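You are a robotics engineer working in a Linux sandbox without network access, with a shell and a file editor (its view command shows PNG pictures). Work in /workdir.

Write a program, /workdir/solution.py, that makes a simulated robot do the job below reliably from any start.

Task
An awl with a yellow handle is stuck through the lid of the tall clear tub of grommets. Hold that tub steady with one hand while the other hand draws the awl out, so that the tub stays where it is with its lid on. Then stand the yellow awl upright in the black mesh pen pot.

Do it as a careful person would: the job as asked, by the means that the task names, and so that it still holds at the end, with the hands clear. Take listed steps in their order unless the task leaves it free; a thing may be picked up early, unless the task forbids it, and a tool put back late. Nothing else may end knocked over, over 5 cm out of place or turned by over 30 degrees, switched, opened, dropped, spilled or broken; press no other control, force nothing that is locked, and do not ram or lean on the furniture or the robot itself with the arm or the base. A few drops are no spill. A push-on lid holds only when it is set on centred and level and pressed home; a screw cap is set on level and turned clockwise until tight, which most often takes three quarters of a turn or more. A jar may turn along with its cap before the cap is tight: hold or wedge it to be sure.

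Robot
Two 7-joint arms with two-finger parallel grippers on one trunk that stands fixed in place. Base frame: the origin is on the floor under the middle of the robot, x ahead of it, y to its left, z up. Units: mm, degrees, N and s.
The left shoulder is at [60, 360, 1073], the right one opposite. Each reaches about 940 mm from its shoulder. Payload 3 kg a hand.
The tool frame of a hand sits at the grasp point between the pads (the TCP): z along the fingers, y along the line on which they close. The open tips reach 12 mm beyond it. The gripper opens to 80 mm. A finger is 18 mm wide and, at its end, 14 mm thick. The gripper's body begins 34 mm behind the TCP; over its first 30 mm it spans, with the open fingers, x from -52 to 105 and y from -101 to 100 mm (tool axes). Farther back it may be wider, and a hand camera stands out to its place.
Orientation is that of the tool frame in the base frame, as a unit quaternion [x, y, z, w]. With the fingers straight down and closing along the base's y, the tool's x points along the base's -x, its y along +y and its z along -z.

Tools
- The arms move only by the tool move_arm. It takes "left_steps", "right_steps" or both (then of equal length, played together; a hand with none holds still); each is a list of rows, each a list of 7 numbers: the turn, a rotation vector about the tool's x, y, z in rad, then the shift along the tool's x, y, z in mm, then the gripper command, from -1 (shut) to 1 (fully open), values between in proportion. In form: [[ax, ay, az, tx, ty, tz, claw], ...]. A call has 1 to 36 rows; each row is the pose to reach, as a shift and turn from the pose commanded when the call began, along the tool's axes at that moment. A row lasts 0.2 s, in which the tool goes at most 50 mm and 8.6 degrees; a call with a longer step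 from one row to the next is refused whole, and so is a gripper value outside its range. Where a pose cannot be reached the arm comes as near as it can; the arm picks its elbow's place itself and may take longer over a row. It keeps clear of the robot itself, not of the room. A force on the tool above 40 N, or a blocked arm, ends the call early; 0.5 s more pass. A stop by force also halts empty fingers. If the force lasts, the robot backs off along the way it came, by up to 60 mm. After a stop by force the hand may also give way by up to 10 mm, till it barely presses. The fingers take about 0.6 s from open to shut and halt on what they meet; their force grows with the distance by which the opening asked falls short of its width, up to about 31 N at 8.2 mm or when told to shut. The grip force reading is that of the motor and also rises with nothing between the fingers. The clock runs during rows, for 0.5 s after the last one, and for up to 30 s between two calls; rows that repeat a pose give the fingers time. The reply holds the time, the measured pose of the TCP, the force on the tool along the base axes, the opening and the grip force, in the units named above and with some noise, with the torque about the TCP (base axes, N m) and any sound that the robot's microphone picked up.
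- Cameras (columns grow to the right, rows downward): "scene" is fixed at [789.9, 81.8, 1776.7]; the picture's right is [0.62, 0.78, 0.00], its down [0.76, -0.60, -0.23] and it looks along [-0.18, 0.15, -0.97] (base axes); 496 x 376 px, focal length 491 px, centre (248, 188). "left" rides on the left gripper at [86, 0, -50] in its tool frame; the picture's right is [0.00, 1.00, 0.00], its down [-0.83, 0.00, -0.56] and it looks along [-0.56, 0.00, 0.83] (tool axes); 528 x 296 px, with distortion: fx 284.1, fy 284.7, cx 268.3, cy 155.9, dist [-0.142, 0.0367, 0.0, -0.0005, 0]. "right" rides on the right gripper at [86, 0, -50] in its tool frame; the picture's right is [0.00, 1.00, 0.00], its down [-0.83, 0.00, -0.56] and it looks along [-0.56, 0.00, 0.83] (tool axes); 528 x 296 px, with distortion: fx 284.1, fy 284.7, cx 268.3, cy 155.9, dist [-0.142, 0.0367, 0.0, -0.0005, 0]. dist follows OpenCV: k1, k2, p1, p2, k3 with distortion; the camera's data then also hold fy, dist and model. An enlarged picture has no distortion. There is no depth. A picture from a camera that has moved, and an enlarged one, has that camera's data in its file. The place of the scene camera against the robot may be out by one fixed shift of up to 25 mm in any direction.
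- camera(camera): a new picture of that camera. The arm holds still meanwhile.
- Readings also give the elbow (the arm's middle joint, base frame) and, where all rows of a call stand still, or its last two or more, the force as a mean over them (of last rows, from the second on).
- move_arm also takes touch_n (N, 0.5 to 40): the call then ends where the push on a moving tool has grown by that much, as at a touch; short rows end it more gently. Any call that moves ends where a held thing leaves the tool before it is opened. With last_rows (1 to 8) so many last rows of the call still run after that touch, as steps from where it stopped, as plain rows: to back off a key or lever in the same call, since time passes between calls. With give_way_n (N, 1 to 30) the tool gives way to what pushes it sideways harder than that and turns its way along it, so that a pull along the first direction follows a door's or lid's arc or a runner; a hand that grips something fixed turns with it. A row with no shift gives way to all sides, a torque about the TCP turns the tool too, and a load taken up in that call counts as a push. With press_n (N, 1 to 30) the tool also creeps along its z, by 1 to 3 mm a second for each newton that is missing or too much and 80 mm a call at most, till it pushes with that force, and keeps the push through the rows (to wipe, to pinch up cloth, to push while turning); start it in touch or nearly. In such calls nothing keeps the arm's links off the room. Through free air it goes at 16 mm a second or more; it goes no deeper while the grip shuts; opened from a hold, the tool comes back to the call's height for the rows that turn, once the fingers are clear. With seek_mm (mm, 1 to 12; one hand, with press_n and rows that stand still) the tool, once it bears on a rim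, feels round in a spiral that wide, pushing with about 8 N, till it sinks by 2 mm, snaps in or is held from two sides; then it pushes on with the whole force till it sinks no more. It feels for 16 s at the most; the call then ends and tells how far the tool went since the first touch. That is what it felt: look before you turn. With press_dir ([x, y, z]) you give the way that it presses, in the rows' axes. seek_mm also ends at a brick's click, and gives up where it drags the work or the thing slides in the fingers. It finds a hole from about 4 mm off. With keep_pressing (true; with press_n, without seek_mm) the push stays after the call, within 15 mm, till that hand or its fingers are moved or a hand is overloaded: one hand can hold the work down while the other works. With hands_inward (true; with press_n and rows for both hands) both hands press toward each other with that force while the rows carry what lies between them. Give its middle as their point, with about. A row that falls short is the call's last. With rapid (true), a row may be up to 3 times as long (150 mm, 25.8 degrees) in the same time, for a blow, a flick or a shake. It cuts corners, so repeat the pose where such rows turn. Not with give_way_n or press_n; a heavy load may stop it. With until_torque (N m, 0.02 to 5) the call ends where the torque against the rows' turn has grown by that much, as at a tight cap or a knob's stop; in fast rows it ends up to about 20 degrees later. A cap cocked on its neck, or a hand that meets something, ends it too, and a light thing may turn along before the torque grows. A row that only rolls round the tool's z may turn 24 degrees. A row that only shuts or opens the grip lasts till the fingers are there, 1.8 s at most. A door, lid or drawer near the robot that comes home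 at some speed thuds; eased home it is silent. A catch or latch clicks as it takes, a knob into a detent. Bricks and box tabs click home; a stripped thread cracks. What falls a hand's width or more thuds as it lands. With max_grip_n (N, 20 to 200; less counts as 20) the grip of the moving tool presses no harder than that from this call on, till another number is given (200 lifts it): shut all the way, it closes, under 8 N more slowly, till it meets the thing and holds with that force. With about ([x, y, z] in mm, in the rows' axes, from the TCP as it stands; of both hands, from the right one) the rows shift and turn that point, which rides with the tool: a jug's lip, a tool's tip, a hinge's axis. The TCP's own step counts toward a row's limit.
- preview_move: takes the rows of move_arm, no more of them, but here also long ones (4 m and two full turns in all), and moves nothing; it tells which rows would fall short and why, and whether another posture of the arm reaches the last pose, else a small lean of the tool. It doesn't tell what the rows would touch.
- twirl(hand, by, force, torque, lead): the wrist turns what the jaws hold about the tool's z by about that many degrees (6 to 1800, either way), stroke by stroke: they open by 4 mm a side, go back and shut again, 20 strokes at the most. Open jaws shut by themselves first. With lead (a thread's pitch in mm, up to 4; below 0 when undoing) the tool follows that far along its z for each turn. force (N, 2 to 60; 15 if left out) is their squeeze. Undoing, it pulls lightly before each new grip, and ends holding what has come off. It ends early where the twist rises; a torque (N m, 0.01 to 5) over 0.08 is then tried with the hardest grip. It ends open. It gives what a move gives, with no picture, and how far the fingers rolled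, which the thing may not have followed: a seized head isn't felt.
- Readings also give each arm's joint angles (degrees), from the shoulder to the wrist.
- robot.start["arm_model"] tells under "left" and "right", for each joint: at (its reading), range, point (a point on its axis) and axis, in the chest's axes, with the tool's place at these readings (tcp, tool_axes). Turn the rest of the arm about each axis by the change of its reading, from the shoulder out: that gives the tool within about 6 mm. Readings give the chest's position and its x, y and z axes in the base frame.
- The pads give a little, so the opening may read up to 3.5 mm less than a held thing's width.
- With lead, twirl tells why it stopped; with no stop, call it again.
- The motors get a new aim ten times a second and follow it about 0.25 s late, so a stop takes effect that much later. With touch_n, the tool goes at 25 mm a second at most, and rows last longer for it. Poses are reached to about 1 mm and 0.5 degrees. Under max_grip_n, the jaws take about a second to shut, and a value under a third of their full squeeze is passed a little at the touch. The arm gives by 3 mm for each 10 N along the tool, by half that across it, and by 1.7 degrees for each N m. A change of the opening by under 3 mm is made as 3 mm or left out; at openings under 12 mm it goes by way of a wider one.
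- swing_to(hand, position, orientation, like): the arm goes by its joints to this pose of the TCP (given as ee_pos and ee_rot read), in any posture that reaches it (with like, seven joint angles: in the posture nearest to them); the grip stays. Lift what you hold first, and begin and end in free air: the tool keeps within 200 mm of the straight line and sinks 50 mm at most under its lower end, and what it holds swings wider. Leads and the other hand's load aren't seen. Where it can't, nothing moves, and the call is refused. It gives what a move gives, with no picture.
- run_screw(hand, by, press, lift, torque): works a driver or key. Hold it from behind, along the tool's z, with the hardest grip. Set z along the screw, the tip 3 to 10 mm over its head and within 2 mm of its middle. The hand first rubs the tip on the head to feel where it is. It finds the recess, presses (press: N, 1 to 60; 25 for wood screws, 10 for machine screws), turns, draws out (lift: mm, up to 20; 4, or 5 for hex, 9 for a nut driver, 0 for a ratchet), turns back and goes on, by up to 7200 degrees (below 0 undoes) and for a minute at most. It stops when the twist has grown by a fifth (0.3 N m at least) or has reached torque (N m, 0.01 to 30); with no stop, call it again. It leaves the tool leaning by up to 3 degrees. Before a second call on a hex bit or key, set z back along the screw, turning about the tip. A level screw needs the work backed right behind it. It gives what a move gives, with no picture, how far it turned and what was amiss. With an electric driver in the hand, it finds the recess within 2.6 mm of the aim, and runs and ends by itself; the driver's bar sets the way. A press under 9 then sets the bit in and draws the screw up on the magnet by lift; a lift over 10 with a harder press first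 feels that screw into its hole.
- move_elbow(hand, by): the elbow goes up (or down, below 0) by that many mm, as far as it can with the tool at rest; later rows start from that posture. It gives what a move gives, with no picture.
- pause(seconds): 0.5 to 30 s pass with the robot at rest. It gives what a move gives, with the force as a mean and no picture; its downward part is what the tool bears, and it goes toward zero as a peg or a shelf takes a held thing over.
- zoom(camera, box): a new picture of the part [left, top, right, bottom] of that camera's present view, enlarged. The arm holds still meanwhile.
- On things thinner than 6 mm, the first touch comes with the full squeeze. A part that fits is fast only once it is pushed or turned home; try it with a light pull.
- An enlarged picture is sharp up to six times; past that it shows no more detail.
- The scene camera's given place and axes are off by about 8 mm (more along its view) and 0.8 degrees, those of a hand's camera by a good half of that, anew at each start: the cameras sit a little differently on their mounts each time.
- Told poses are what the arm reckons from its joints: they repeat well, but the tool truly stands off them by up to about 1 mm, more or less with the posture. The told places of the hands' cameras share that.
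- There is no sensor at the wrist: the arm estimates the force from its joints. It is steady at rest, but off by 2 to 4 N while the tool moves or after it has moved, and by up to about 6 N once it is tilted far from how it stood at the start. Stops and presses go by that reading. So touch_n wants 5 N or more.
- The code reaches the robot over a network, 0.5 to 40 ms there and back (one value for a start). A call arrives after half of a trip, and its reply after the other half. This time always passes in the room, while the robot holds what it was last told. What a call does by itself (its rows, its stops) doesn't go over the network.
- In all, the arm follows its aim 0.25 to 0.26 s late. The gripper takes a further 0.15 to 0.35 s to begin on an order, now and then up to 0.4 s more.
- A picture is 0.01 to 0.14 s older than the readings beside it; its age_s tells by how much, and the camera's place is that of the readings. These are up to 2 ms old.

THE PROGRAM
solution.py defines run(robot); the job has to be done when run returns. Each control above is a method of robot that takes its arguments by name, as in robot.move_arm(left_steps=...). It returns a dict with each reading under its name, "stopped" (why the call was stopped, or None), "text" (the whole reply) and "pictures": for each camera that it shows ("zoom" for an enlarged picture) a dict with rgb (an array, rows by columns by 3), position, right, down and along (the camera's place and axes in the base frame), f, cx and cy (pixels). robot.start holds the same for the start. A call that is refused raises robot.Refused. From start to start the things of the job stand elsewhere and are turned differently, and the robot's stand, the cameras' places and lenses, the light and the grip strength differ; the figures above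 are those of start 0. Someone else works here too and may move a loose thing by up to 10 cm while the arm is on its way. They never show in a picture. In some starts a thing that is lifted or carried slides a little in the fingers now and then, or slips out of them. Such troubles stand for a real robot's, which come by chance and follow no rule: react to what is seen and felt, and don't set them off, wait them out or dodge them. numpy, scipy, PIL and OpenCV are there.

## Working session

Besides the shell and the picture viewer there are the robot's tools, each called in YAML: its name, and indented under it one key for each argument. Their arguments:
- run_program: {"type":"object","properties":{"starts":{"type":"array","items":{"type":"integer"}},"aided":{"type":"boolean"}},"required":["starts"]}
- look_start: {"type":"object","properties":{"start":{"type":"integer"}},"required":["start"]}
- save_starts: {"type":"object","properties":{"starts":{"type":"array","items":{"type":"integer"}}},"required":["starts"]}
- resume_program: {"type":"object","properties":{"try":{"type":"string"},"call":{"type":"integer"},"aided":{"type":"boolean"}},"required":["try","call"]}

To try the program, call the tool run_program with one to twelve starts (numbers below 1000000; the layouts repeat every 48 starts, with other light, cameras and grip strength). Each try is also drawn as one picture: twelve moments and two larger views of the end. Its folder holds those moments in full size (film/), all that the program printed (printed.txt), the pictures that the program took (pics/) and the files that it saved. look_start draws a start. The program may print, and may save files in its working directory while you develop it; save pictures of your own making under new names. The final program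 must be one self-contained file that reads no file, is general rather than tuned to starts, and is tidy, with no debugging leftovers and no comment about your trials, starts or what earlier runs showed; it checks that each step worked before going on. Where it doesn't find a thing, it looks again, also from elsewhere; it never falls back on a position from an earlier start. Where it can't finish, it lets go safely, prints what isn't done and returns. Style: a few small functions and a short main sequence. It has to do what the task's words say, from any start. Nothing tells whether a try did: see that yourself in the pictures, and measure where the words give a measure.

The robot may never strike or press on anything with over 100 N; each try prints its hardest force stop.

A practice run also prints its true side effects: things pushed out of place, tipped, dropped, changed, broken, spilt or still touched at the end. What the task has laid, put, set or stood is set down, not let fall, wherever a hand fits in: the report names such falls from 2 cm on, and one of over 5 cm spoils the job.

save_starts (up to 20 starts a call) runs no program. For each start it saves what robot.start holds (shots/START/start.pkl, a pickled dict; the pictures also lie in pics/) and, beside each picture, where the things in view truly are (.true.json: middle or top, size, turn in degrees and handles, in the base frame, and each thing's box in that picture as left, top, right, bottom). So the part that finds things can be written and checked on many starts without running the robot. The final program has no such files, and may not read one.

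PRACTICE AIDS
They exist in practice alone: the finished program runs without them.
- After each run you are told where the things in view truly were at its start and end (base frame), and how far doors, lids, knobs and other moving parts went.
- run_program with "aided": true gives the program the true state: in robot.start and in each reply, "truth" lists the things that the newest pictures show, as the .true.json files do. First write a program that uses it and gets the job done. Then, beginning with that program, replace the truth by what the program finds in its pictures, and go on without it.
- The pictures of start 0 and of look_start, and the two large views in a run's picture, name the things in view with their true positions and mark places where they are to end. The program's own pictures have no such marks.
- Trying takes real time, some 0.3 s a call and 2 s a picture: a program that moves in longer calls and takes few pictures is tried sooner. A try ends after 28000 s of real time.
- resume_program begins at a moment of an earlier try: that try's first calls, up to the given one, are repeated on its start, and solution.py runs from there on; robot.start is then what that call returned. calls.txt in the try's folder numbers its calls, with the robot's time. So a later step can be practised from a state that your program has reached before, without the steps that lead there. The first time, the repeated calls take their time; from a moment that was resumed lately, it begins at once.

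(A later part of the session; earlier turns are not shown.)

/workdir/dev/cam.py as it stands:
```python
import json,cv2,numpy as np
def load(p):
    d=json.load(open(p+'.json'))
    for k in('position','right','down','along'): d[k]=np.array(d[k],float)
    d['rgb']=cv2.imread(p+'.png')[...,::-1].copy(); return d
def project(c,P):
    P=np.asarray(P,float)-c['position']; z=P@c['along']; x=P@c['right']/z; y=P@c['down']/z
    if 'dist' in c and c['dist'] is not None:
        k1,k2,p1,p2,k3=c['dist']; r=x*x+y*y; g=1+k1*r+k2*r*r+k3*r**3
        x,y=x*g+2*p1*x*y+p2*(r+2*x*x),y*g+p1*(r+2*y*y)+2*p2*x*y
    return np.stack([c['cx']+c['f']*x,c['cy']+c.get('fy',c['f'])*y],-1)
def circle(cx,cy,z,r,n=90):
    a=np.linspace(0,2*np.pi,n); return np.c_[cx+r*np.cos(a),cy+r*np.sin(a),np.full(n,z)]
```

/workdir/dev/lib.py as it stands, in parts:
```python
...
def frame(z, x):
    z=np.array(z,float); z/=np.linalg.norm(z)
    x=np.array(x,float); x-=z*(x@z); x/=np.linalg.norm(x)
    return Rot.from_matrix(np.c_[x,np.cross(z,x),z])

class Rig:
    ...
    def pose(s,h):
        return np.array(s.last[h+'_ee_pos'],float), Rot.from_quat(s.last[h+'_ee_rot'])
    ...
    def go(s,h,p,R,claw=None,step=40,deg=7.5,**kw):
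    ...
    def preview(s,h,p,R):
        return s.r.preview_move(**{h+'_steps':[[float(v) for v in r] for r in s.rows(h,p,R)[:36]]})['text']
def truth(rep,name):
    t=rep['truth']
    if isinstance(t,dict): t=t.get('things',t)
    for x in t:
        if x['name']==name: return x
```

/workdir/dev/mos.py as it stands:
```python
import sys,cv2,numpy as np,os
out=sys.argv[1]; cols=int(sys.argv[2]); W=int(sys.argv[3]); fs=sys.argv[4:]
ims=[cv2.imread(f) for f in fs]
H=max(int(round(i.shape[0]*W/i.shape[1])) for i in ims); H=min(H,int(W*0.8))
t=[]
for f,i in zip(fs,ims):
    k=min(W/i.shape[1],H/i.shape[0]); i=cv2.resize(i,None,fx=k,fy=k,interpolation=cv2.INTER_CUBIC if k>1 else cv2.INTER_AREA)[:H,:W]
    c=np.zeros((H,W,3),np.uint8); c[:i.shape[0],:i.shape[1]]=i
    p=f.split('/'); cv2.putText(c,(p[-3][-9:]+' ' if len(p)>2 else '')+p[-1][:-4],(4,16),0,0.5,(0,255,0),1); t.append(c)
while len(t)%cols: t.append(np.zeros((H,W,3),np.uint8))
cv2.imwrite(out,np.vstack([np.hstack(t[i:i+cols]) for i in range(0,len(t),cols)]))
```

View /workdir/pics/a.png

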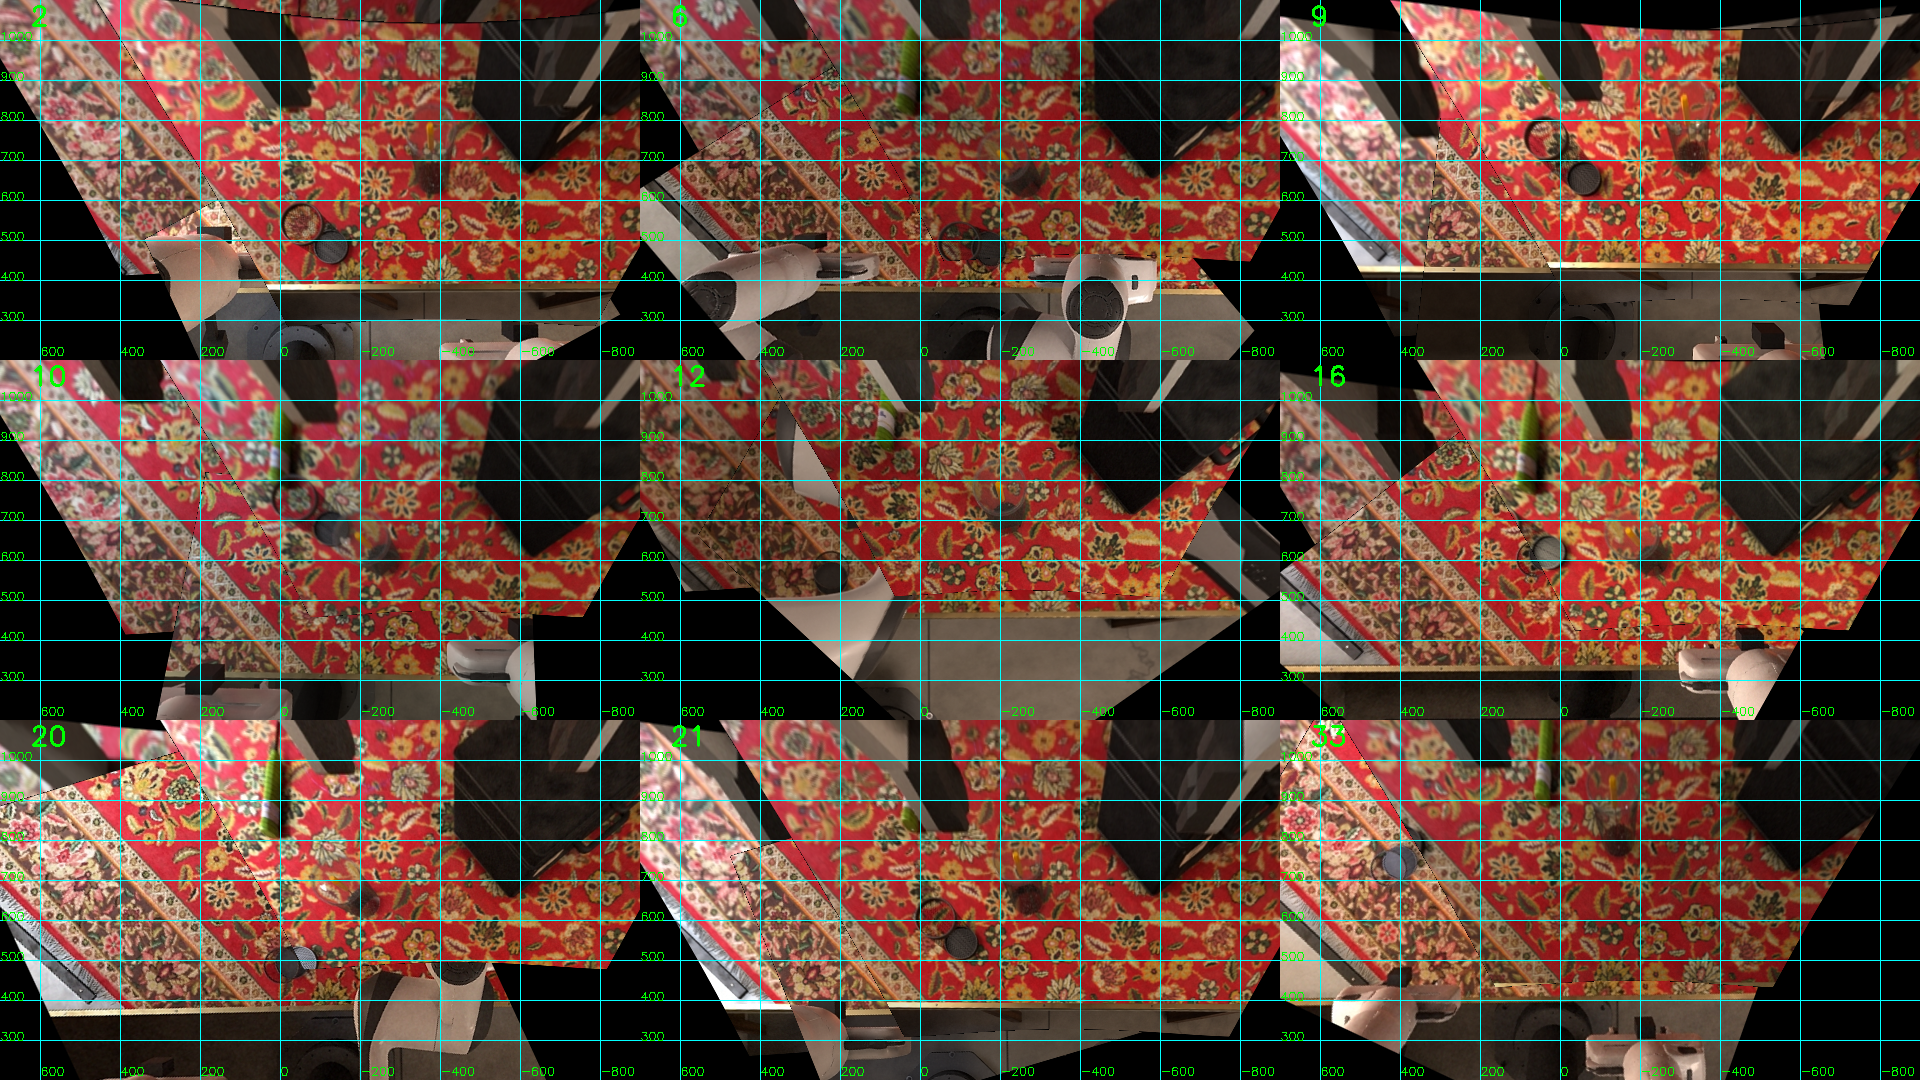

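```bash
cd /workdir; cat > dev/e2.py <<'E'
def run(robot):
    g=Rig(robot)
    tub=np.array(truth(robot.start,'tall tub')['centre']); pot=np.array(truth(robot.start,'pen pot')['centre'])
    awl=np.array([tub[0]-2.3,tub[1]+0.3,875])
    psi=np.radians(55); u=np.array([np.cos(psi),np.sin(psi),0]); up=np.array([0,0,1.])
    RL=frame(-up,u)
    g.go('left',awl+[0,0,150],frame(-up,[-0.3,1,0]))
    g.go('left',awl+[0,0,150],RL,claw=-0.4)
    th=np.radians(60); z=u*np.sin(th)-up*np.cos(th)
    RH=frame(z,-up)
    tip=np.array([tub[0],tub[1],867])-u*24
    g.go('right',tip-12*z+[0,0,60]-u*60,RH,claw=-1)
    g.go('right',tip-12*z+[0,0,20],RH)
    robot.camera(camera='left')
    r=g.go('right',tip-12*z+[0,0,-10],RH,touch_n=6,step=3)
    d=RH.inv().apply(-up)
    r=robot.move_arm(right_steps=[[0,0,0,0,0,0,-1]]*8,press_n=20,press_dir=[float(v) for v in d],keep_pressing=True); g.last=r
    print(r['text'])
    print(truth(robot.camera(camera='left'),'tall tub'))
    robot.camera(camera='right')
    g.last=robot.pause(seconds=0.5)
    print(g.preview('left',awl+[0,0,-2],RL))
    g.go('left',awl+[0,0,30],RL)
    robot.camera(camera='left')
    g.go('left',awl+[0,0,-10],RL,touch_n=6,step=3)
    print(g.last['text'])
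    robot.camera(camera='left')
    robot.camera(camera='right')
    robot.camera(camera='scene')
E
cat dev/lib.py dev/e2.py > solution.py
```

```text
(no output)
```

run_program:
  starts: [0]
  aided: true

```text
start 0: the program ran to its end; ended at 17 s after 17 calls; force stops 0; side effects: tub tall/cap is still touched; picture: runs/006_start0/film.png
truly, at the start (base frame, mm): tall tub middle [650.0, 28.0, 812.0], turned -90.0 degrees; grommet awl middle [649.0, 28.0, 819.0], turned -70.0 degrees; pen pot middle [829.0, 380.0, 809.0], turned -151.0 degrees; tall tub lid middle [650.0, 28.0, 863.0], turned -90.0 degrees
truly, at the end (base frame, mm): tall tub middle [651.0, 28.0, 812.0], turned -90.0 degrees; grommet awl middle [653.0, 28.0, 819.0], turned -69.0 degrees; pen pot middle [829.0, 380.0, 809.0], turned -151.0 degrees; tall tub lid middle [651.0, 28.0, 863.0], turned -90.0 degrees
28.1]
t: 13.3
left_ee_pos: [647.5, 28.6, 1025.8]
left_ee_rot: [0.885, 0.465, 0.0, -0.001]
left_contact_force: [-0.2, 0.0, -0.3]
left_mean force: [-0.16, -0.06, -0.27]
left_torque: [-0.22, -0.06, 0.08]
left_finger_gap: 23.7
left_gripper_force: 0.0
left_joint angles: [9.9, 26.3, 23.5, 91.3, -11.2, 64.9, -88.6]
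left_elbow: [259.0, 292.1, 1323.0]
right_ee_pos: [630.9, 0.3, 878.6]
right_ee_rot: [-0.399, 0.766, 0.235, 0.447]
right_contact_force: [-3.2, -2.1, 20.2]
right_mean force: [-4.33, -2.56, 18.15]
right_still pressing with: 20
right_torque: [0.52, 0.0, -0.29]
right_finger_gap: 0.0
right_gripper_force: 24.5
right_joint angles: [75.7, 42.1, -48.6, 117.0, 137.6, 47.7, -128.3]
right_elbow: [182.0, -131.1, 1270.9]
right joints allow a turn about the tool's z of: [340.0, -120.0]
chest position: [-0.5, -0.0, 1073.0]
chest axes: [[1.0, 0.0, 0.0005], [0.0, 1.0, 0.0], [-0.0005, 0.0, 1.0]]
{'name': 'tall tub', 'centre': [651.0, 28.0, 812.0], 'size': [92.0, 92.0, 104.0], 'yaw': -90.0, 'tilt': 0, 'foot_top_z': [760.0, 864.0]}
every row is in reach
left at [648.4  27.9 905.1] err [ 0.7 -0.4  0.1] 0.1 F [0.0, 0.0, -0.7] gap 23.7 stop None q [11.0, 34.7, 21.4, 96.8, -15.2, 51.3, -86.6]
left at [648.8  27.  904.4] err [ 1.1 -1.3 39.4] 0.3 F [-0.3, 0.0, 0.6] gap 23.7 stop stopped in row 2 (left hand): the force on the tool changed by as much as was asked (hand on the other arm); the commanded pose now lies on the row's line, as far along as the tool got q [11.0, 34.9, 21.4, 96.6, -15.2, 51.4, -86.6]
t: 17.3
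left_ee_pos: [648.8, 27.0, 904.4]
left_ee_rot: [0.887, 0.462, -0.001, 0.002]
left_contact_force: [-0.3, 0.0, 0.6]
left_torque: [-0.16, -0.12, -0.01]
left_finger_gap: 23.7
left_gripper_force: 0.0
left_joint angles: [11.0, 34.9, 21.4, 96.6, -15.2, 51.4, -86.6]
left_elbow: [292.9, 284.0, 1287.9]
right_ee_pos: [631.7, 0.5, 878.5]
right_ee_rot: [-0.399, 0.765, 0.234, 0.448]
right_contact_force: [-1.7, -0.9, 19.8]
right_still pressing with: 20
right_torque: [0.5, -0.04, -0.42]
right_finger_gap: 0.0
right_gripper_force: 24.2
right_joint angles: [75.6, 42.1, -48.6, 116.9, 137.7, 47.8, -128.4]
right_elbow: [182.8, -131.1, 1271.1]
left joints allow a turn about the tool's z of: [140.0, -50.0]
chest position: [-0.5, -0.0, 1073.0]
chest axes: [[1.0, 0.0, 0.0005], [0.0, 1.0, 0.0], [-0.0005, 0.0, 1.0]]
stopped in row 2 (left hand): the force on the tool changed by as much as was asked (hand on the other arm); the commanded pose now lies on the row's line, as far along as the tool got
```

```bash
cd /workdir; head -c 2500 runs/006_start0/printed.txt | cut -c1-330; python3 dev/mos.py pics/a.png 3 660 runs/006_start0/pics/0{0[1-9],1,2}*.png 2>/dev/null || python3 dev/mos.py pics/a.png 3 660 $(ls runs/006_start0/pics/*.png | tail -n +4)
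```

```text
left at [ 647.8   28.1 1024.8] err [ 0.1 -0.2 -0.2] 0.2 F [-0.9, 0.2, 0.5] gap 79.9 stop None q [16.1, 25.3, 16.0, 91.5, -7.6, 64.4, -39.4]
left at [ 648.    28.3 1025.3] err [0.3 0.  0.3] 0.2 F [-0.1, 0.5, -1.1] gap 23.7 stop None q [9.9, 26.3, 23.5, 91.3, -11.2, 64.9, -88.8]
right at [595.5 -50.1 933.3] err [-0.4 -0.8  0.3] 0.2 F [-2.0, -1.1, -1.6] gap 0.0 stop None q [82.5, 27.5, -56.8, 129.0, 130.1, 45.2, -131.1]
right at [6.298e+02 2.000e-01 8.922e+02] err [-0.5  0.4 -0.8] 0.1 F [-0.4, -1.3, -0.5] gap 0.0 stop None q [77.0, 40.3, -49.8, 117.5, 135.4, 46.2, -126.9]
right at [6.307e+02 8.000e-01 8.794e+02] err [ 0.4  1.  16.4] 0.3 F [-2.0, -0.5, -2.5] gap 0.0 stop stopped in row 7 (right hand): the force on the tool changed by as much as was asked; the commanded pose now lies on the row's line, as far along as the tool got q [76.0, 42.0, -48.8, 117.0, 137.3, 47.3, -128.1]
t: 13.3
left_ee_pos: [647.5, 28.6, 1025.8]
left_ee_rot: [0.885, 0.465, 0.0, -0.001]
left_contact_force: [-0.2, 0.0, -0.3]
left_mean force: [-0.16, -0.06, -0.27]
left_torque: [-0.22, -0.06, 0.08]
left_finger_gap: 23.7
left_gripper_force: 0.0
left_joint angles: [9.9, 26.3, 23.5, 91.3, -11.2, 64.9, -88.6]
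left_elbow: [259.0, 292.1, 1323.0]
right_ee_pos: [630.9, 0.3, 878.6]
right_ee_rot: [-0.399, 0.766, 0.235, 0.447]
right_contact_force: [-3.2, -2.1, 20.2]
right_mean force: [-4.33, -2.56, 18.15]
right_still pressing with: 20
right_torque: [0.52, 0.0, -0.29]
right_finger_gap: 0.0
right_gripper_force: 24.5
right_joint angles: [75.7, 42.1, -48.6, 117.0, 137.6, 47.7, -128.3]
right_elbow: [182.0, -131.1, 1270.9]
right joints allow a turn about the tool's z of: [340.0, -120.0]
chest position: [-0.5, -0.0, 1073.0]
chest axes: [[1.0, 0.0, 0.0005], [0.0, 1.0, 0.0], [-0.0005, 0.0, 1.0]]
{'name': 'tall tub', 'centre': [651.0, 28.0, 812.0], 'size': [92.0, 92.0, 104.0], 'yaw': -90.0, 'tilt': 0, 'foot_top_z': [760.0, 864.0]}
every row is in reach
left at [648.4  27.9 905.1] err [ 0.7 -0.4  0.1] 0.1 F [0.0, 0.0, -0.7] gap 23.7 stop None q [11.0, 34.7, 21.4, 96.8, -15.2, 51.3, -86.6]
left at [648.8  27.  904.4] err [ 1.1 -1.3 39.4] 0.3 F [-0.3, 0.0, 0.6] gap 23.7 stop stopped in row 2 (left hand): the force on the tool changed by as much as was asked (hand on the other arm); the commanded pose now lies on the row's line, as far along as the tool got q [11.0, 34.9, 21.4, 96.6, -15.2, 51.4, -86.6]
t: 17.3
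left_ee_pos: [648.8, 27.0, 904.4]
left_ee_rot: [0.887, 0.462, -0.001, 0.002]
left_contact_force: [-0.3,
```

View /workdir/pics/a.png

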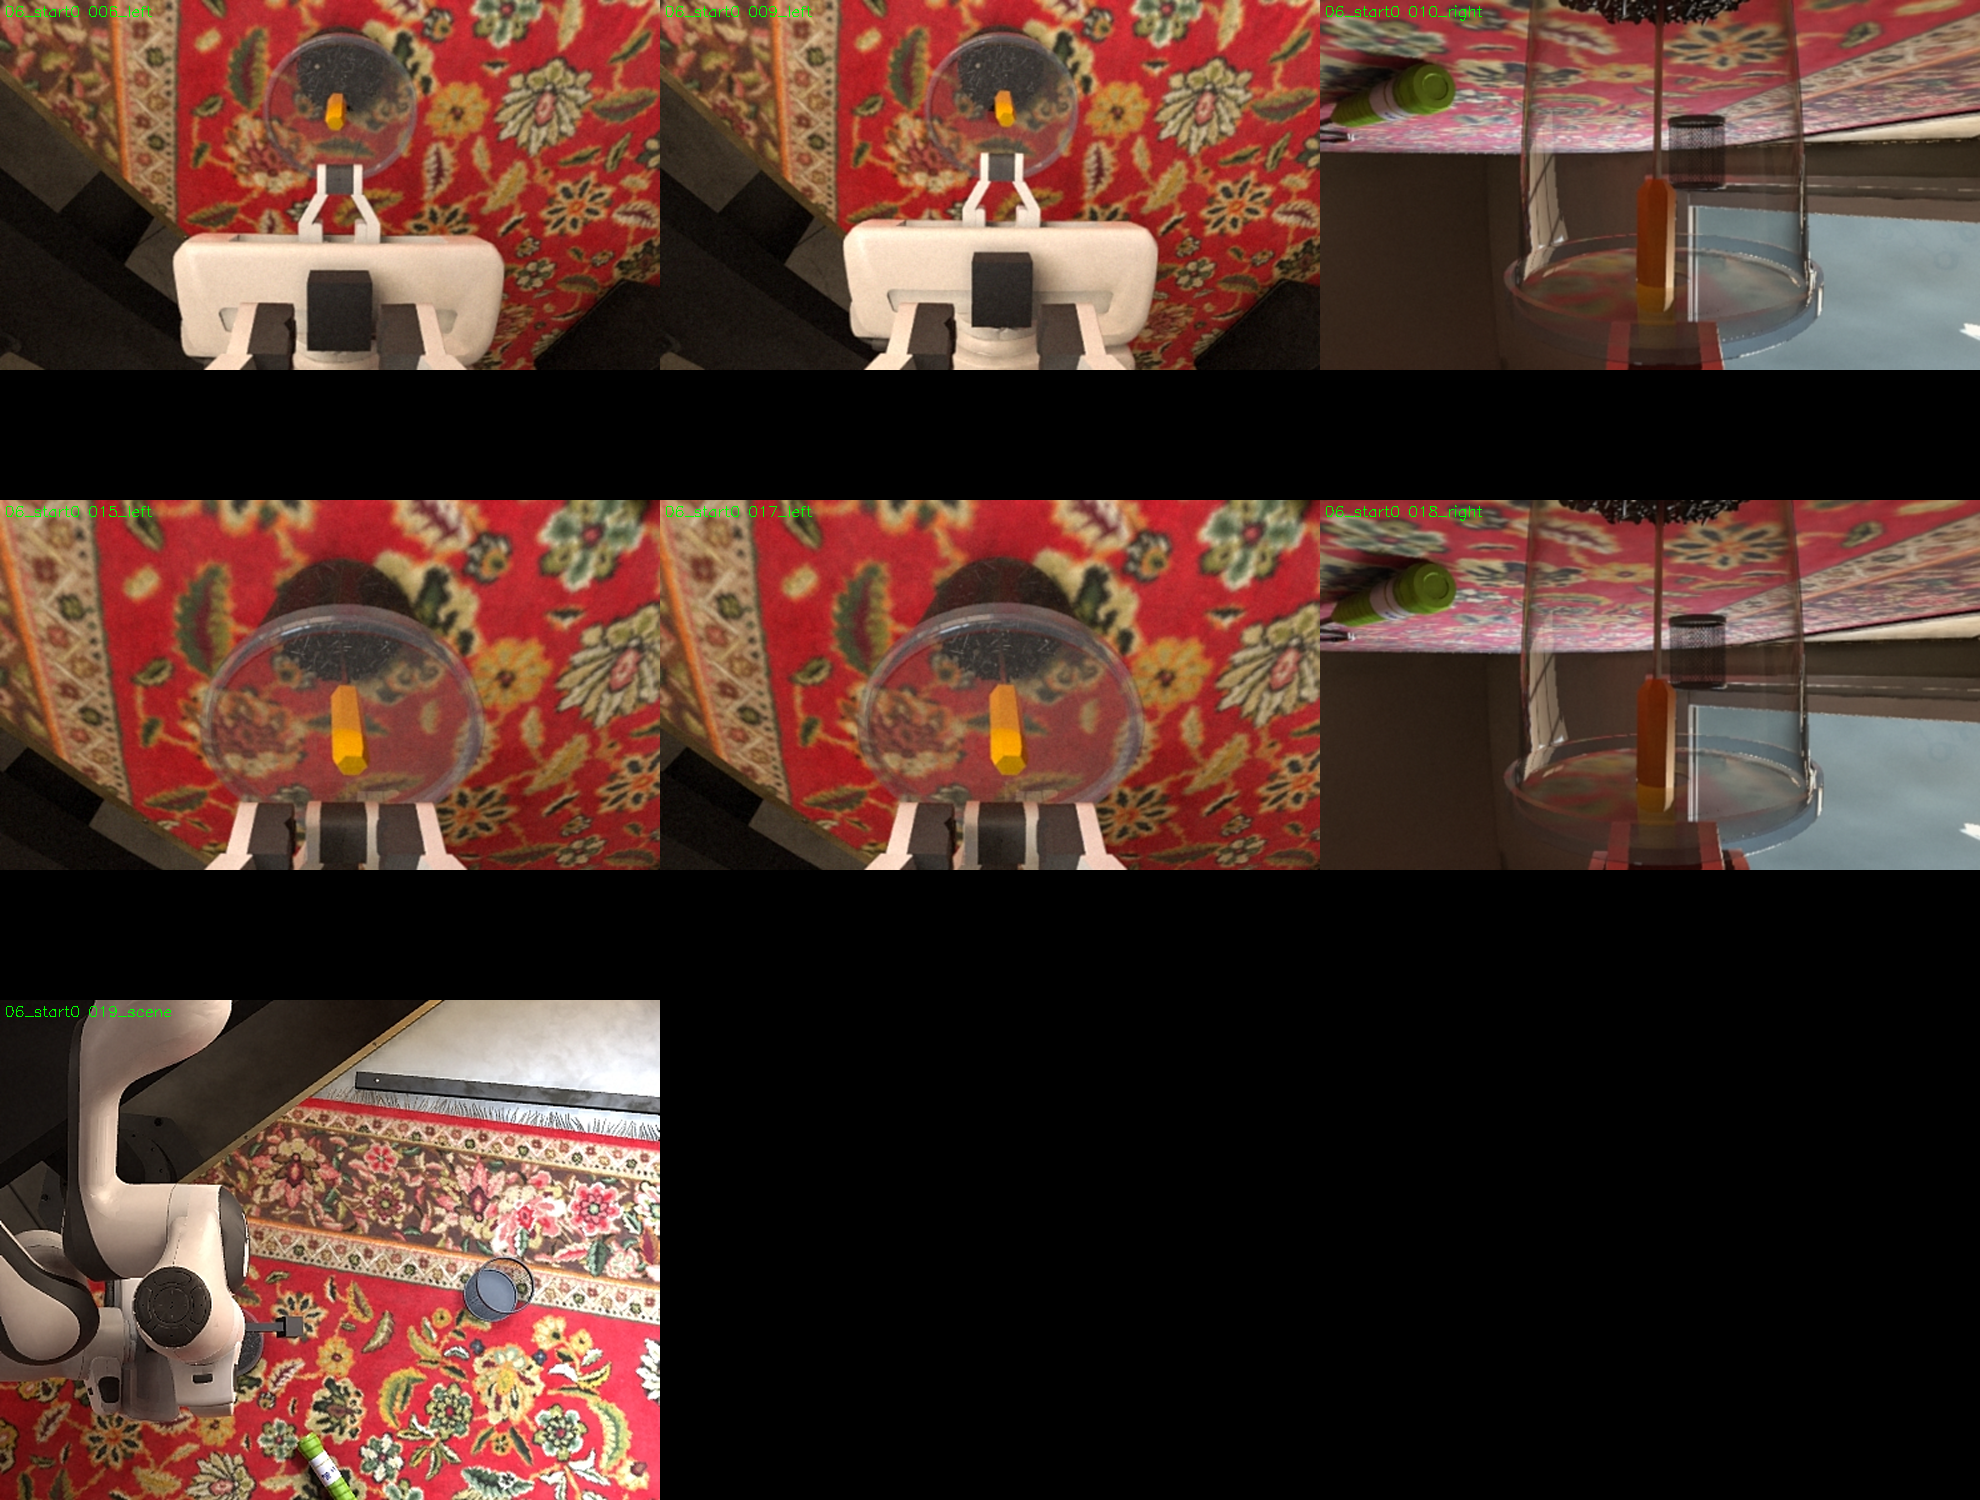

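```bash
cd /workdir; cat > dev/e3.py <<'E'
def run(robot):
    g=Rig(robot)
    up=np.array([0,0,1.])
    g.go('right',[550,-200,1000],frame(-up,[-1,0,0]),claw=-1)
    # camera looks along -y : tool z tilted 34 deg up from it, camera on top
    a=np.radians(34)
    R=frame([0,-np.cos(a),-np.sin(a)],-up)
    g.go('left',[550,250,1100],frame(-up,[0,1,0]))
    g.go('left',[550,250,1110],R)
    robot.camera(camera='left'); robot.zoom(camera='left',box=[130,60,410,250]); print(robot.pause(seconds=0.5)['text'])
    g.go('right',[550,-200,1000],frame(-up,[0,-1,0]))
    robot.zoom(camera='left',box=[130,60,410,250]); print(robot.pause(seconds=0.5)['text'])
    g.go('left',[550,250,1200],R)
    robot.camera(camera='left')
E
cat dev/lib.py dev/e3.py > solution.py
```

```text
(no output)
```

run_program:
  starts: [0]
  aided: true

```text
start 0: the program ran to its end; ended at 13 s after 11 calls; force stops 0; side effects: none; picture: runs/007_start0/film.png
truly, at the start (base frame, mm): tall tub middle [650.0, 28.0, 812.0], turned -90.0 degrees; grommet awl middle [649.0, 28.0, 819.0], turned -70.0 degrees; pen pot middle [829.0, 380.0, 809.0], turned -151.0 degrees; tall tub lid middle [650.0, 28.0, 863.0], turned -90.0 degrees
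truly, at the end (base frame, mm): tall tub middle [650.0, 28.0, 812.0], turned -90.0 degrees; grommet awl middle [649.0, 28.0, 819.0], turned -70.0 degrees; pen pot middle [829.0, 380.0, 809.0], turned -151.0 degrees; tall tub lid middle [650.0, 28.0, 863.0], turned -90.0 degrees
right at [ 550.1 -201.3  999.6] err [ 0.1 -1.3 -0.4] 0.5 F [-1.0, 1.7, -0.3] gap 0.0 stop None q [26.7, -0.3, -8.8, 130.1, 0.1, 50.5, 17.6]
left at [ 550.2  250.2 1100.1] err [0.2 0.2 0.1] 0.4 F [-0.3, 0.9, 0.2] gap 79.9 stop None q [13.2, -8.8, -0.5, 124.3, -0.3, 64.8, -77.2]
left at [ 549.9  249.2 1110.1] err [-0.1 -0.8  0.1] 0.5 F [-2.1, 0.1, -0.6] gap 79.9 stop None q [13.0, -7.0, -17.3, 129.1, 57.1, 74.6, -119.5]
t: 8.2
left_ee_pos: [549.9, 249.9, 1109.7]
left_ee_rot: [0.624, 0.623, -0.333, 0.335]
left_contact_force: [-2.9, 0.2, -0.3]
left_mean force: [-2.51, 0.32, -0.48]
left_torque: [-0.07, 0.11, 0.63]
left_finger_gap: 79.9
left_gripper_force: 0.1
left_joint angles: [12.9, -6.9, -17.4, 129.0, 57.0, 74.8, -119.3]
left_elbow: [105.0, 375.0, 1396.0]
right_ee_pos: [549.6, -200.4, 999.7]
right_ee_rot: [-0.002, 1.0, 0.0, -0.002]
right_contact_force: [-0.7, 1.1, -0.1]
right_mean force: [-0.72, 1.12, -0.14]
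right_torque: [-0.09, -0.11, -0.27]
right_finger_gap: 0.0
right_gripper_force: 21.4
right_joint angles: [26.7, -0.5, -8.7, 130.3, -0.1, 50.3, 17.9]
right_elbow: [136.1, -336.0, 1390.0]
chest position: [0.0, -0.0, 1073.0]
chest axes: [[1.0, 0.0, 0.0], [0.0, 1.0, 0.0], [0.0, 0.0, 1.0]]
right at [ 550.4 -199.3 1000.2] err [0.4 0.7 0.2] 0.2 F [-1.8, 0.4, -3.4] gap 0.0 stop None q [25.8, -0.4, -7.7, 130.1, 0.0, 50.3, -71.7]
t: 12.1
left_ee_pos: [549.9, 250.0, 1109.7]
left_ee_rot: [0.624, 0.623, -0.333, 0.335]
left_contact_force: [-2.8, 0.2, -0.4]
left_mean force: [-2.82, 0.2, -0.29]
left_torque: [-0.08, 0.13, 0.63]
left_finger_gap: 79.9
left_gripper_force: 0.1
left_joint angles: [12.9, -6.9, -17.4, 129.0, 57.0, 74.8, -119.3]
left_elbow: [105.0, 375.0, 1396.0]
right_ee_pos: [550.4, -199.3, 1000.0]
right_ee_rot: [-0.705, 0.709, 0.001, 0.0]
right_contact_force: [-1.7, 0.4, -3.4]
right_mean force: [-1.71, 0.45, -3.38]
right_torque: [0.0, -0.3, -0.11]
right_finger_gap: 0.0
right_gripper_force: 21.7
right_joint angles: [25.8, -0.4, -7.7, 130.2, 0.0, 50.3, -71.5]
right_elbow: [136.0, -335.2, 1389.9]
chest position: [0.0, -0.0, 1073.0]
chest axes: [[1.0, 0.0, 0.0], [0.0, 1.0, 0.0], [0.0, 0.0, 1.0]]
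left at [ 549.8  249.5 1200.9] err [-0.2 -0.5  0.9] 0.4 F [-1.3, 0.9, -1.3] gap 79.9 stop None q [12.4, -11.6, -16.8, 121.8, 53.3, 80.7, -108.4]
```

```bash
cd /workdir; ls runs/007_start0/pics/*.png; python3 - <<'E'
import sys,glob; sys.path.insert(0,'/workdir/dev')
from cam import *
ims=[]
for f in sorted(glob.glob('runs/007_start0/pics/*zoom.png')):
    c=load(f[:-4]); k=4
    xs=np.arange(-130,130,1/k*1.1); zs=np.arange(250,-25,-1/k*1.1)
    Z,X=np.meshgrid(zs,xs,indexing='ij'); P=np.stack([550+X,np.full_like(X,-200),1000+Z],-1)
    uv=project(c,P).astype(np.float32); im=cv2.remap(c['rgb'][...,::-1],uv[...,0],uv[...,1],cv2.INTER_CUBIC)
    im=(255*(im/255.)**0.6).astype(np.uint8)
    for x in range(-120,130,20):
        u=int((x+130)*k/1.1); cv2.line(im,(u,0),(u,2000),(0,255,0),1); cv2.putText(im,str(x),(u,12),0,0.45,(0,255,255))
    for z in range(-20,250,20):
        v=int((250-z)*k/1.1); cv2.line(im,(0,v),(2000,v),(0,255,0),1); cv2.putText(im,str(z),(0,v),0,0.45,(0,255,255))
    ims.append(im)
cv2.imwrite('pics/a.png',np.hstack(ims))
E
```

```text
runs/007_start0/pics/000_left.png
runs/007_start0/pics/000_right.png
runs/007_start0/pics/000_scene.png
runs/007_start0/pics/005_left.png
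runs/007_start0/pics/006_zoom.png
runs/007_start0/pics/010_zoom.png
runs/007_start0/pics/013_left.png
```

View /workdir/pics/a.png

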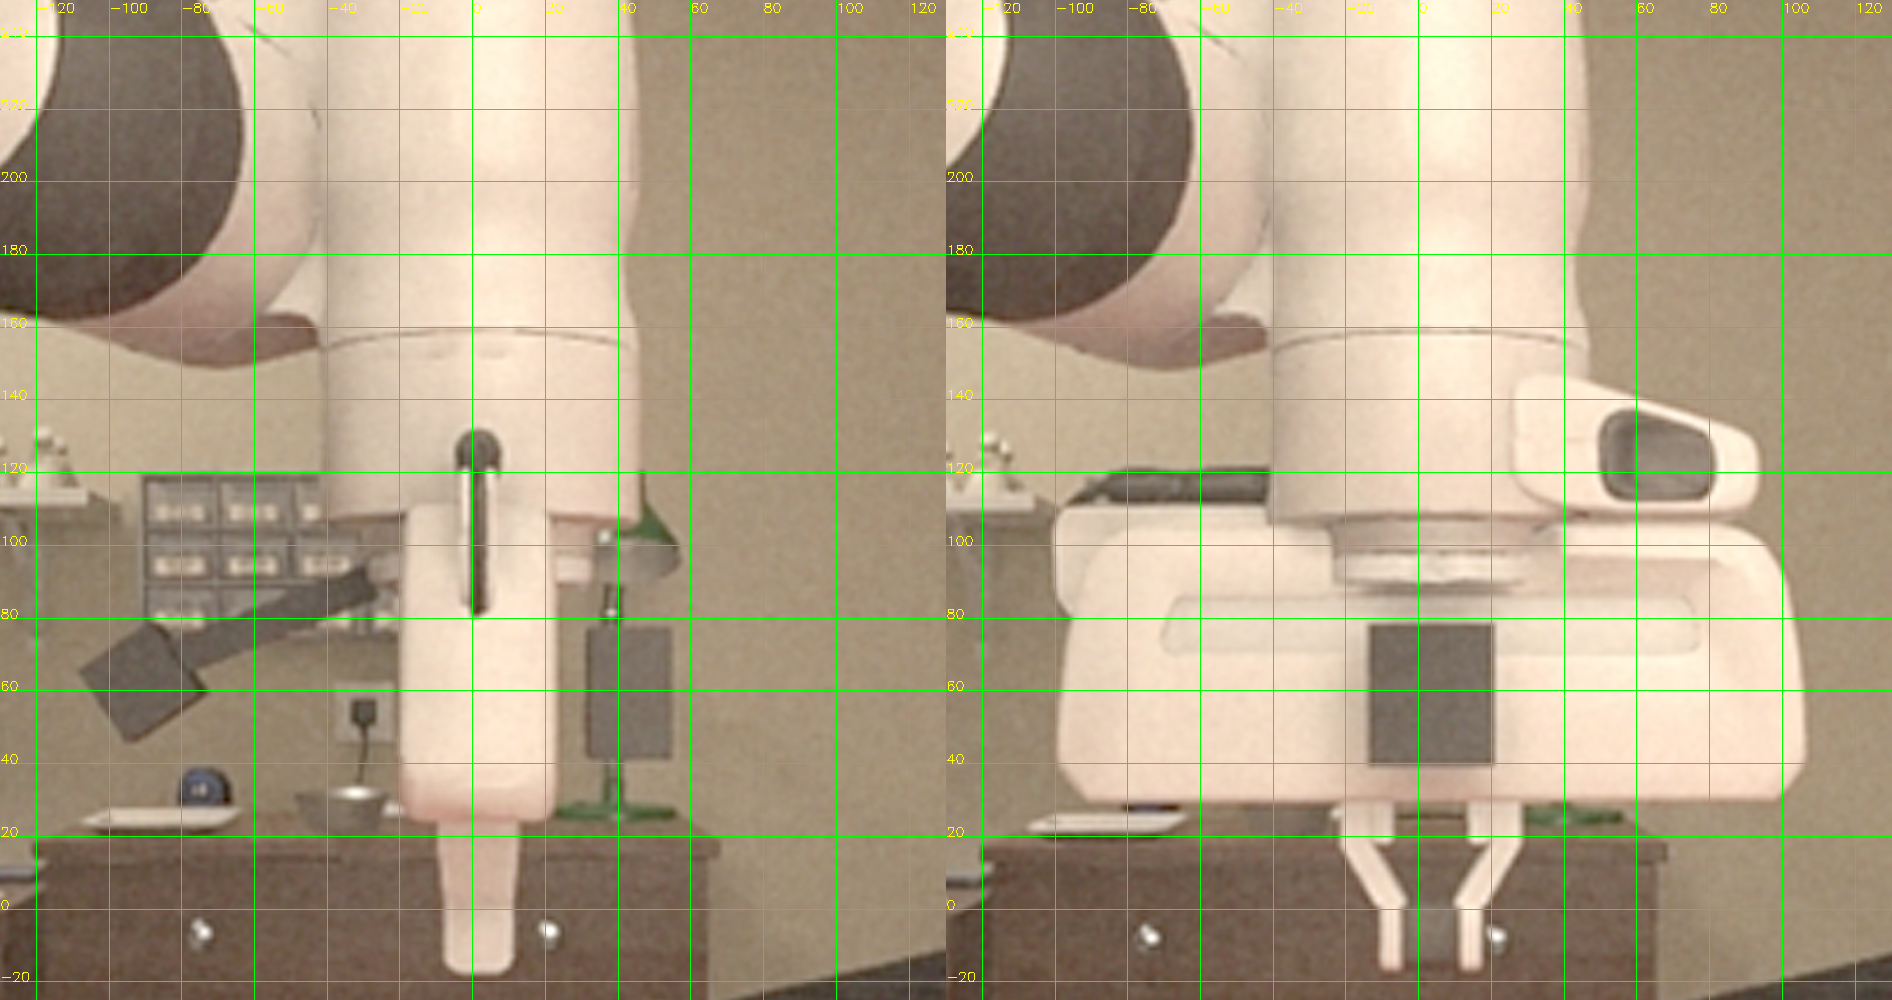

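```bash
cd /workdir; cat > dev/layouts.py <<'E'
import json,numpy as np
def layout(s):
    T={}
    for c in ['left','right','scene']:
        for t in json.load(open(f'/workdir/shots/{s%48}/pics/000_{c}.true.json'))['things']: T[t['name']]=t
    return np.array(T['tall tub']['centre'][:2]),np.array(T['pen pot']['centre'][:2])
if __name__=='__main__':
  L=np.array([60,360]);R=np.array([60,-360]);n=np.linalg.norm
  for s in range(48):
    t,p=layout(s)
    l=max(n(t-L),n(p-L)); r=max(n(t-R),n(p-R))
    print(s,t,p,'tubL %d tubR %d potL %d potR %d | L %d R %d best %s%d'%(n(t-L),n(t-R),n(p-L),n(p-R),l,r,'L' if l<r else 'R',min(l,r)),'sep %d az %d'%(n(p-t),np.degrees(np.arctan2(*(p-t)[::-1]))), '***' if min(l,r)>780 else '')
E
python3 dev/layouts.py
```

```text
0 [650.  28.] [829. 380.] tubL 676 tubR 706 potL 769 potR 1067 | L 769 R 1067 best L769 sep 394 az 63 
1 [ 694. -200.] [570.  78.] tubL 845 tubR 653 potL 582 potR 672 | L 845 R 672 best R672 sep 304 az 114 
2 [ 650. -386.] [ 481. -137.] tubL 951 tubR 590 potL 651 potR 476 | L 951 R 590 best R590 sep 300 az 124 
3 [ 497. -100.] [652. 155.] tubL 634 tubR 508 potL 626 potR 784 | L 634 R 784 best L634 sep 298 az 58 
4 [600.  31.] [577. 228.] tubL 632 tubR 666 potL 533 potR 782 | L 632 R 782 best L632 sep 198 az 96 
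5 [600. -35.] [451.  42.] tubL 669 tubR 630 potL 503 potR 560 | L 669 R 630 best R630 sep 167 az 152 
6 [ 650. -263.] [ 486. -176.] tubL 858 tubR 597 potL 684 potR 464 | L 858 R 597 best R597 sep 185 az 152 
7 [ 667. -200.] [777.  66.] tubL 825 tubR 627 potL 774 potR 834 | L 825 R 834 best L825 sep 287 az 67 ***
8 [ 700. -110.] [629. 297.] tubL 794 tubR 687 potL 572 potR 869 | L 794 R 869 best L794 sep 413 az 99 ***
9 [ 700. -324.] [646. -60.] tubL 936 tubR 641 potL 720 potR 658 | L 936 R 658 best R658 sep 269 az 101 
10 [ 600. -264.] [ 673. -139.] tubL 825 tubR 548 potL 790 potR 651 | L 825 R 651 best R651 sep 144 az 59 
11 [ 596. -200.] [715. -58.] tubL 775 tubR 559 potL 777 potR 721 | L 777 R 721 best R721 sep 185 az 50 
12 [ 700. -215.] [525. 228.] tubL 860 tubR 656 potL 483 potR 749 | L 860 R 749 best R749 sep 476 az 111 
13 [700.  27.] [831. 226.] tubL 721 tubR 747 potL 782 potR 968 | L 782 R 968 best L782 sep 238 az 56 ***
14 [ 600. -215.] [522.   6.] tubL 788 tubR 559 potL 582 potR 589 | L 788 R 589 best R589 sep 234 az 109 
15 [ 544. -200.] [575. -55.] tubL 740 tubR 509 potL 661 potR 598 | L 740 R 598 best R598 sep 148 az 77 
16 [ 600. -224.] [620.  29.] tubL 795 tubR 556 potL 650 potR 681 | L 795 R 681 best R681 sep 253 az 85 
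17 [600.   3.] [563. 335.] tubL 647 tubR 650 potL 503 potR 857 | L 647 R 857 best L647 sep 334 az 96 
18 [650.  10.] [673. 199.] tubL 686 tubR 696 potL 633 potR 829 | L 686 R 829 best L686 sep 190 az 83 
19 [ 549. -100.] [578. 386.] tubL 671 tubR 553 potL 518 potR 908 | L 671 R 908 best L671 sep 486 az 86 
20 [ 650. -204.] [499. -46.] tubL 816 tubR 610 potL 597 potR 539 | L 816 R 610 best R610 sep 218 az 133 
21 [ 650. -261.] [539. -96.] tubL 856 tubR 598 potL 661 potR 546 | L 856 R 598 best R598 sep 198 az 123 
22 [650.  -8.] [741. 163.] tubL 695 tubR 687 potL 708 potR 858 | L 708 R 858 best L708 sep 193 az 61 
23 [ 650. -279.] [504. -93.] tubL 869 tubR 595 potL 634 potR 518 | L 869 R 595 best R595 sep 236 az 128 
24 [600. -92.] [479. 222.] tubL 704 tubR 602 potL 441 potR 717 | L 704 R 717 best L704 sep 336 az 111 
25 [ 561. -100.] [573.  92.] tubL 680 tubR 564 potL 578 potR 683 | L 680 R 683 best L680 sep 192 az 86 
26 [650. -76.] [659. 405.] tubL 733 tubR 654 potL 600 potR 971 | L 733 R 971 best L733 sep 481 az 88 
27 [ 609. -150.] [796. 135.] tubL 749 tubR 587 potL 769 potR 886 | L 769 R 886 best L769 sep 340 az 56 
28 [650.  22.] [508. 255.] tubL 679 tubR 702 potL 460 potR 760 | L 679 R 760 best L679 sep 272 az 121 
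29 [700. -43.] [563.  98.] tubL 756 tubR 714 potL 567 potR 680 | L 756 R 714 best R714 sep 196 az 134 
30 [650. -55.] [588. 412.] tubL 721 tubR 664 potL 530 potR 935 | L 721 R 935 best L721 sep 471 az 97 
31 [ 648. -150.] [556. 235.] tubL 778 tubR 624 potL 511 potR 774 | L 778 R 774 best R774 sep 395 az 103 
32 [600. -38.] [651. 384.] tubL 670 tubR 628 potL 591 potR 950 | L 670 R 950 best L670 sep 425 az 83 
33 [ 785. -150.] [775. 359.] tubL 886 tubR 754 potL 715 potR 1013 | L 886 R 1013 best L886 sep 509 az 91 ***
34 [650. -40.] [568. 152.] tubL 712 tubR 671 potL 548 potR 721 | L 712 R 721 best L712 sep 208 az 113 
35 [ 563. -100.] [460. 136.] tubL 681 tubR 566 potL 458 potR 637 | L 681 R 637 best R637 sep 257 az 113 
36 [650. -57.] [497.  35.] tubL 722 tubR 663 potL 544 potR 589 | L 722 R 663 best R663 sep 178 az 148 
37 [ 601. -100.] [620. 279.] tubL 710 tubR 600 potL 565 potR 849 | L 710 R 849 best L710 sep 379 az 87 
38 [ 700. -128.] [693. 159.] tubL 804 tubR 680 potL 664 potR 818 | L 804 R 818 best L804 sep 287 az 91 ***
39 [ 681. -200.] [593. 321.] tubL 836 tubR 641 potL 534 potR 864 | L 836 R 864 best L836 sep 528 az 99 ***
40 [ 600. -108.] [674. 231.] tubL 714 tubR 595 potL 627 potR 852 | L 714 R 852 best L714 sep 346 az 77 
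41 [ 691. -200.] [588. 240.] tubL 843 tubR 650 potL 541 potR 799 | L 843 R 799 best R799 sep 451 az 103 ***
42 [600. -53.] [584. 340.] tubL 679 tubR 621 potL 524 potR 874 | L 679 R 874 best L679 sep 393 az 92 
43 [ 498. -150.] [384. 325.] tubL 672 tubR 485 potL 325 potR 757 | L 672 R 757 best L672 sep 488 az 103 
44 [600.  30.] [594. 484.] tubL 632 tubR 666 potL 548 potR 998 | L 632 R 998 best L632 sep 454 az 90 
45 [700. -30.] [615. 211.] tubL 749 tubR 720 potL 574 potR 796 | L 749 R 796 best L749 sep 255 az 109 
46 [ 650. -103.] [728. 411.] tubL 749 tubR 643 potL 669 potR 1020 | L 749 R 1020 best L749 sep 519 az 81 
47 [ 501. -200.] [526.  90.] tubL 712 tubR 469 potL 538 potR 647 | L 712 R 647 best R647 sep 291 az 85 
```

```bash
cd /workdir; cat > dev/e4.py <<'E'
def show(rep,names=('tall tub','tall tub lid','grommet awl')):
    for n in names:
        t=truth(rep,n)
        if t: print('   ',n,t['centre'],t['tilt'],t['foot_top_z'],t['size'])
def run(robot):
    g=Rig(robot)
    tub=np.array(truth(robot.start,'tall tub')['centre']); pot=np.array(truth(robot.start,'pen pot')['centre'])
    awl=np.array([tub[0],tub[1],875])
    psi=np.radians(55); u=np.array([np.cos(psi),np.sin(psi),0]); up=np.array([0,0,1.])
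    RL=frame(-up,u)
    g.go('left',awl+[0,0,150],frame(-up,[-0.3,1,0]))
    g.go('left',awl+[0,0,150],RL,claw=-0.3)
    th=np.radians(75); z=u*np.sin(th)-up*np.cos(th)
    RH=frame(z,-up)
    tip=np.array([tub[0],tub[1],876])-u*26
    g.go('right',tip-12*z+[0,0,60]-u*60,RH,claw=-1)
    g.go('right',tip-12*z+[0,0,12],RH)
    r=g.go('right',tip-12*z+[0,0,-10],RH,touch_n=6,step=2)
    d=RH.inv().apply(-up)
    r=robot.move_arm(right_steps=[[0,0,0,0,0,0,-1]]*8,press_n=12,press_dir=[float(v) for v in d],keep_pressing=True); g.last=r
    print(r['right_ee_pos'],r['right_contact_force'])
    show(robot.camera(camera='left'))
    robot.camera(camera='right')
    g.last=robot.pause(seconds=0.5)
    g.go('left',awl+[0,0,15],RL)
    robot.camera(camera='left')
    g.go('left',awl+[0,0,-10],RL,touch_n=6,step=2)
    p,_=g.pose('left')
    g.go('left',p+[0,0,0.7],RL)
    robot.camera(camera='right')
    g.go('left',p+[0,0,0.7],RL,claw=-1); g.last=robot.pause(seconds=0.5)
    print(g.last['left_finger_gap'],g.last['left_gripper_force'])
    show(robot.camera(camera='left'))
    robot.camera(camera='right')
    for dz in (3,6,10,15,20,30,40,60,90,125):
        g.go('left',p+[0,0,dz],RL,step=5); print('    holder',g.last['right_contact_force'],g.last['right_ee_pos'])
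        if dz in(10,30,125): show(robot.camera(camera='right'))
    robot.camera(camera='left')
    ph,_=g.pose('right')
    g.go('right',ph+[0,0,10],RH); g.go('right',ph+[0,0,20]-u*120,RH)
    show(robot.camera(camera='left'))
E
cat dev/lib.py dev/e4.py > solution.py
```

```text
(no output)
```

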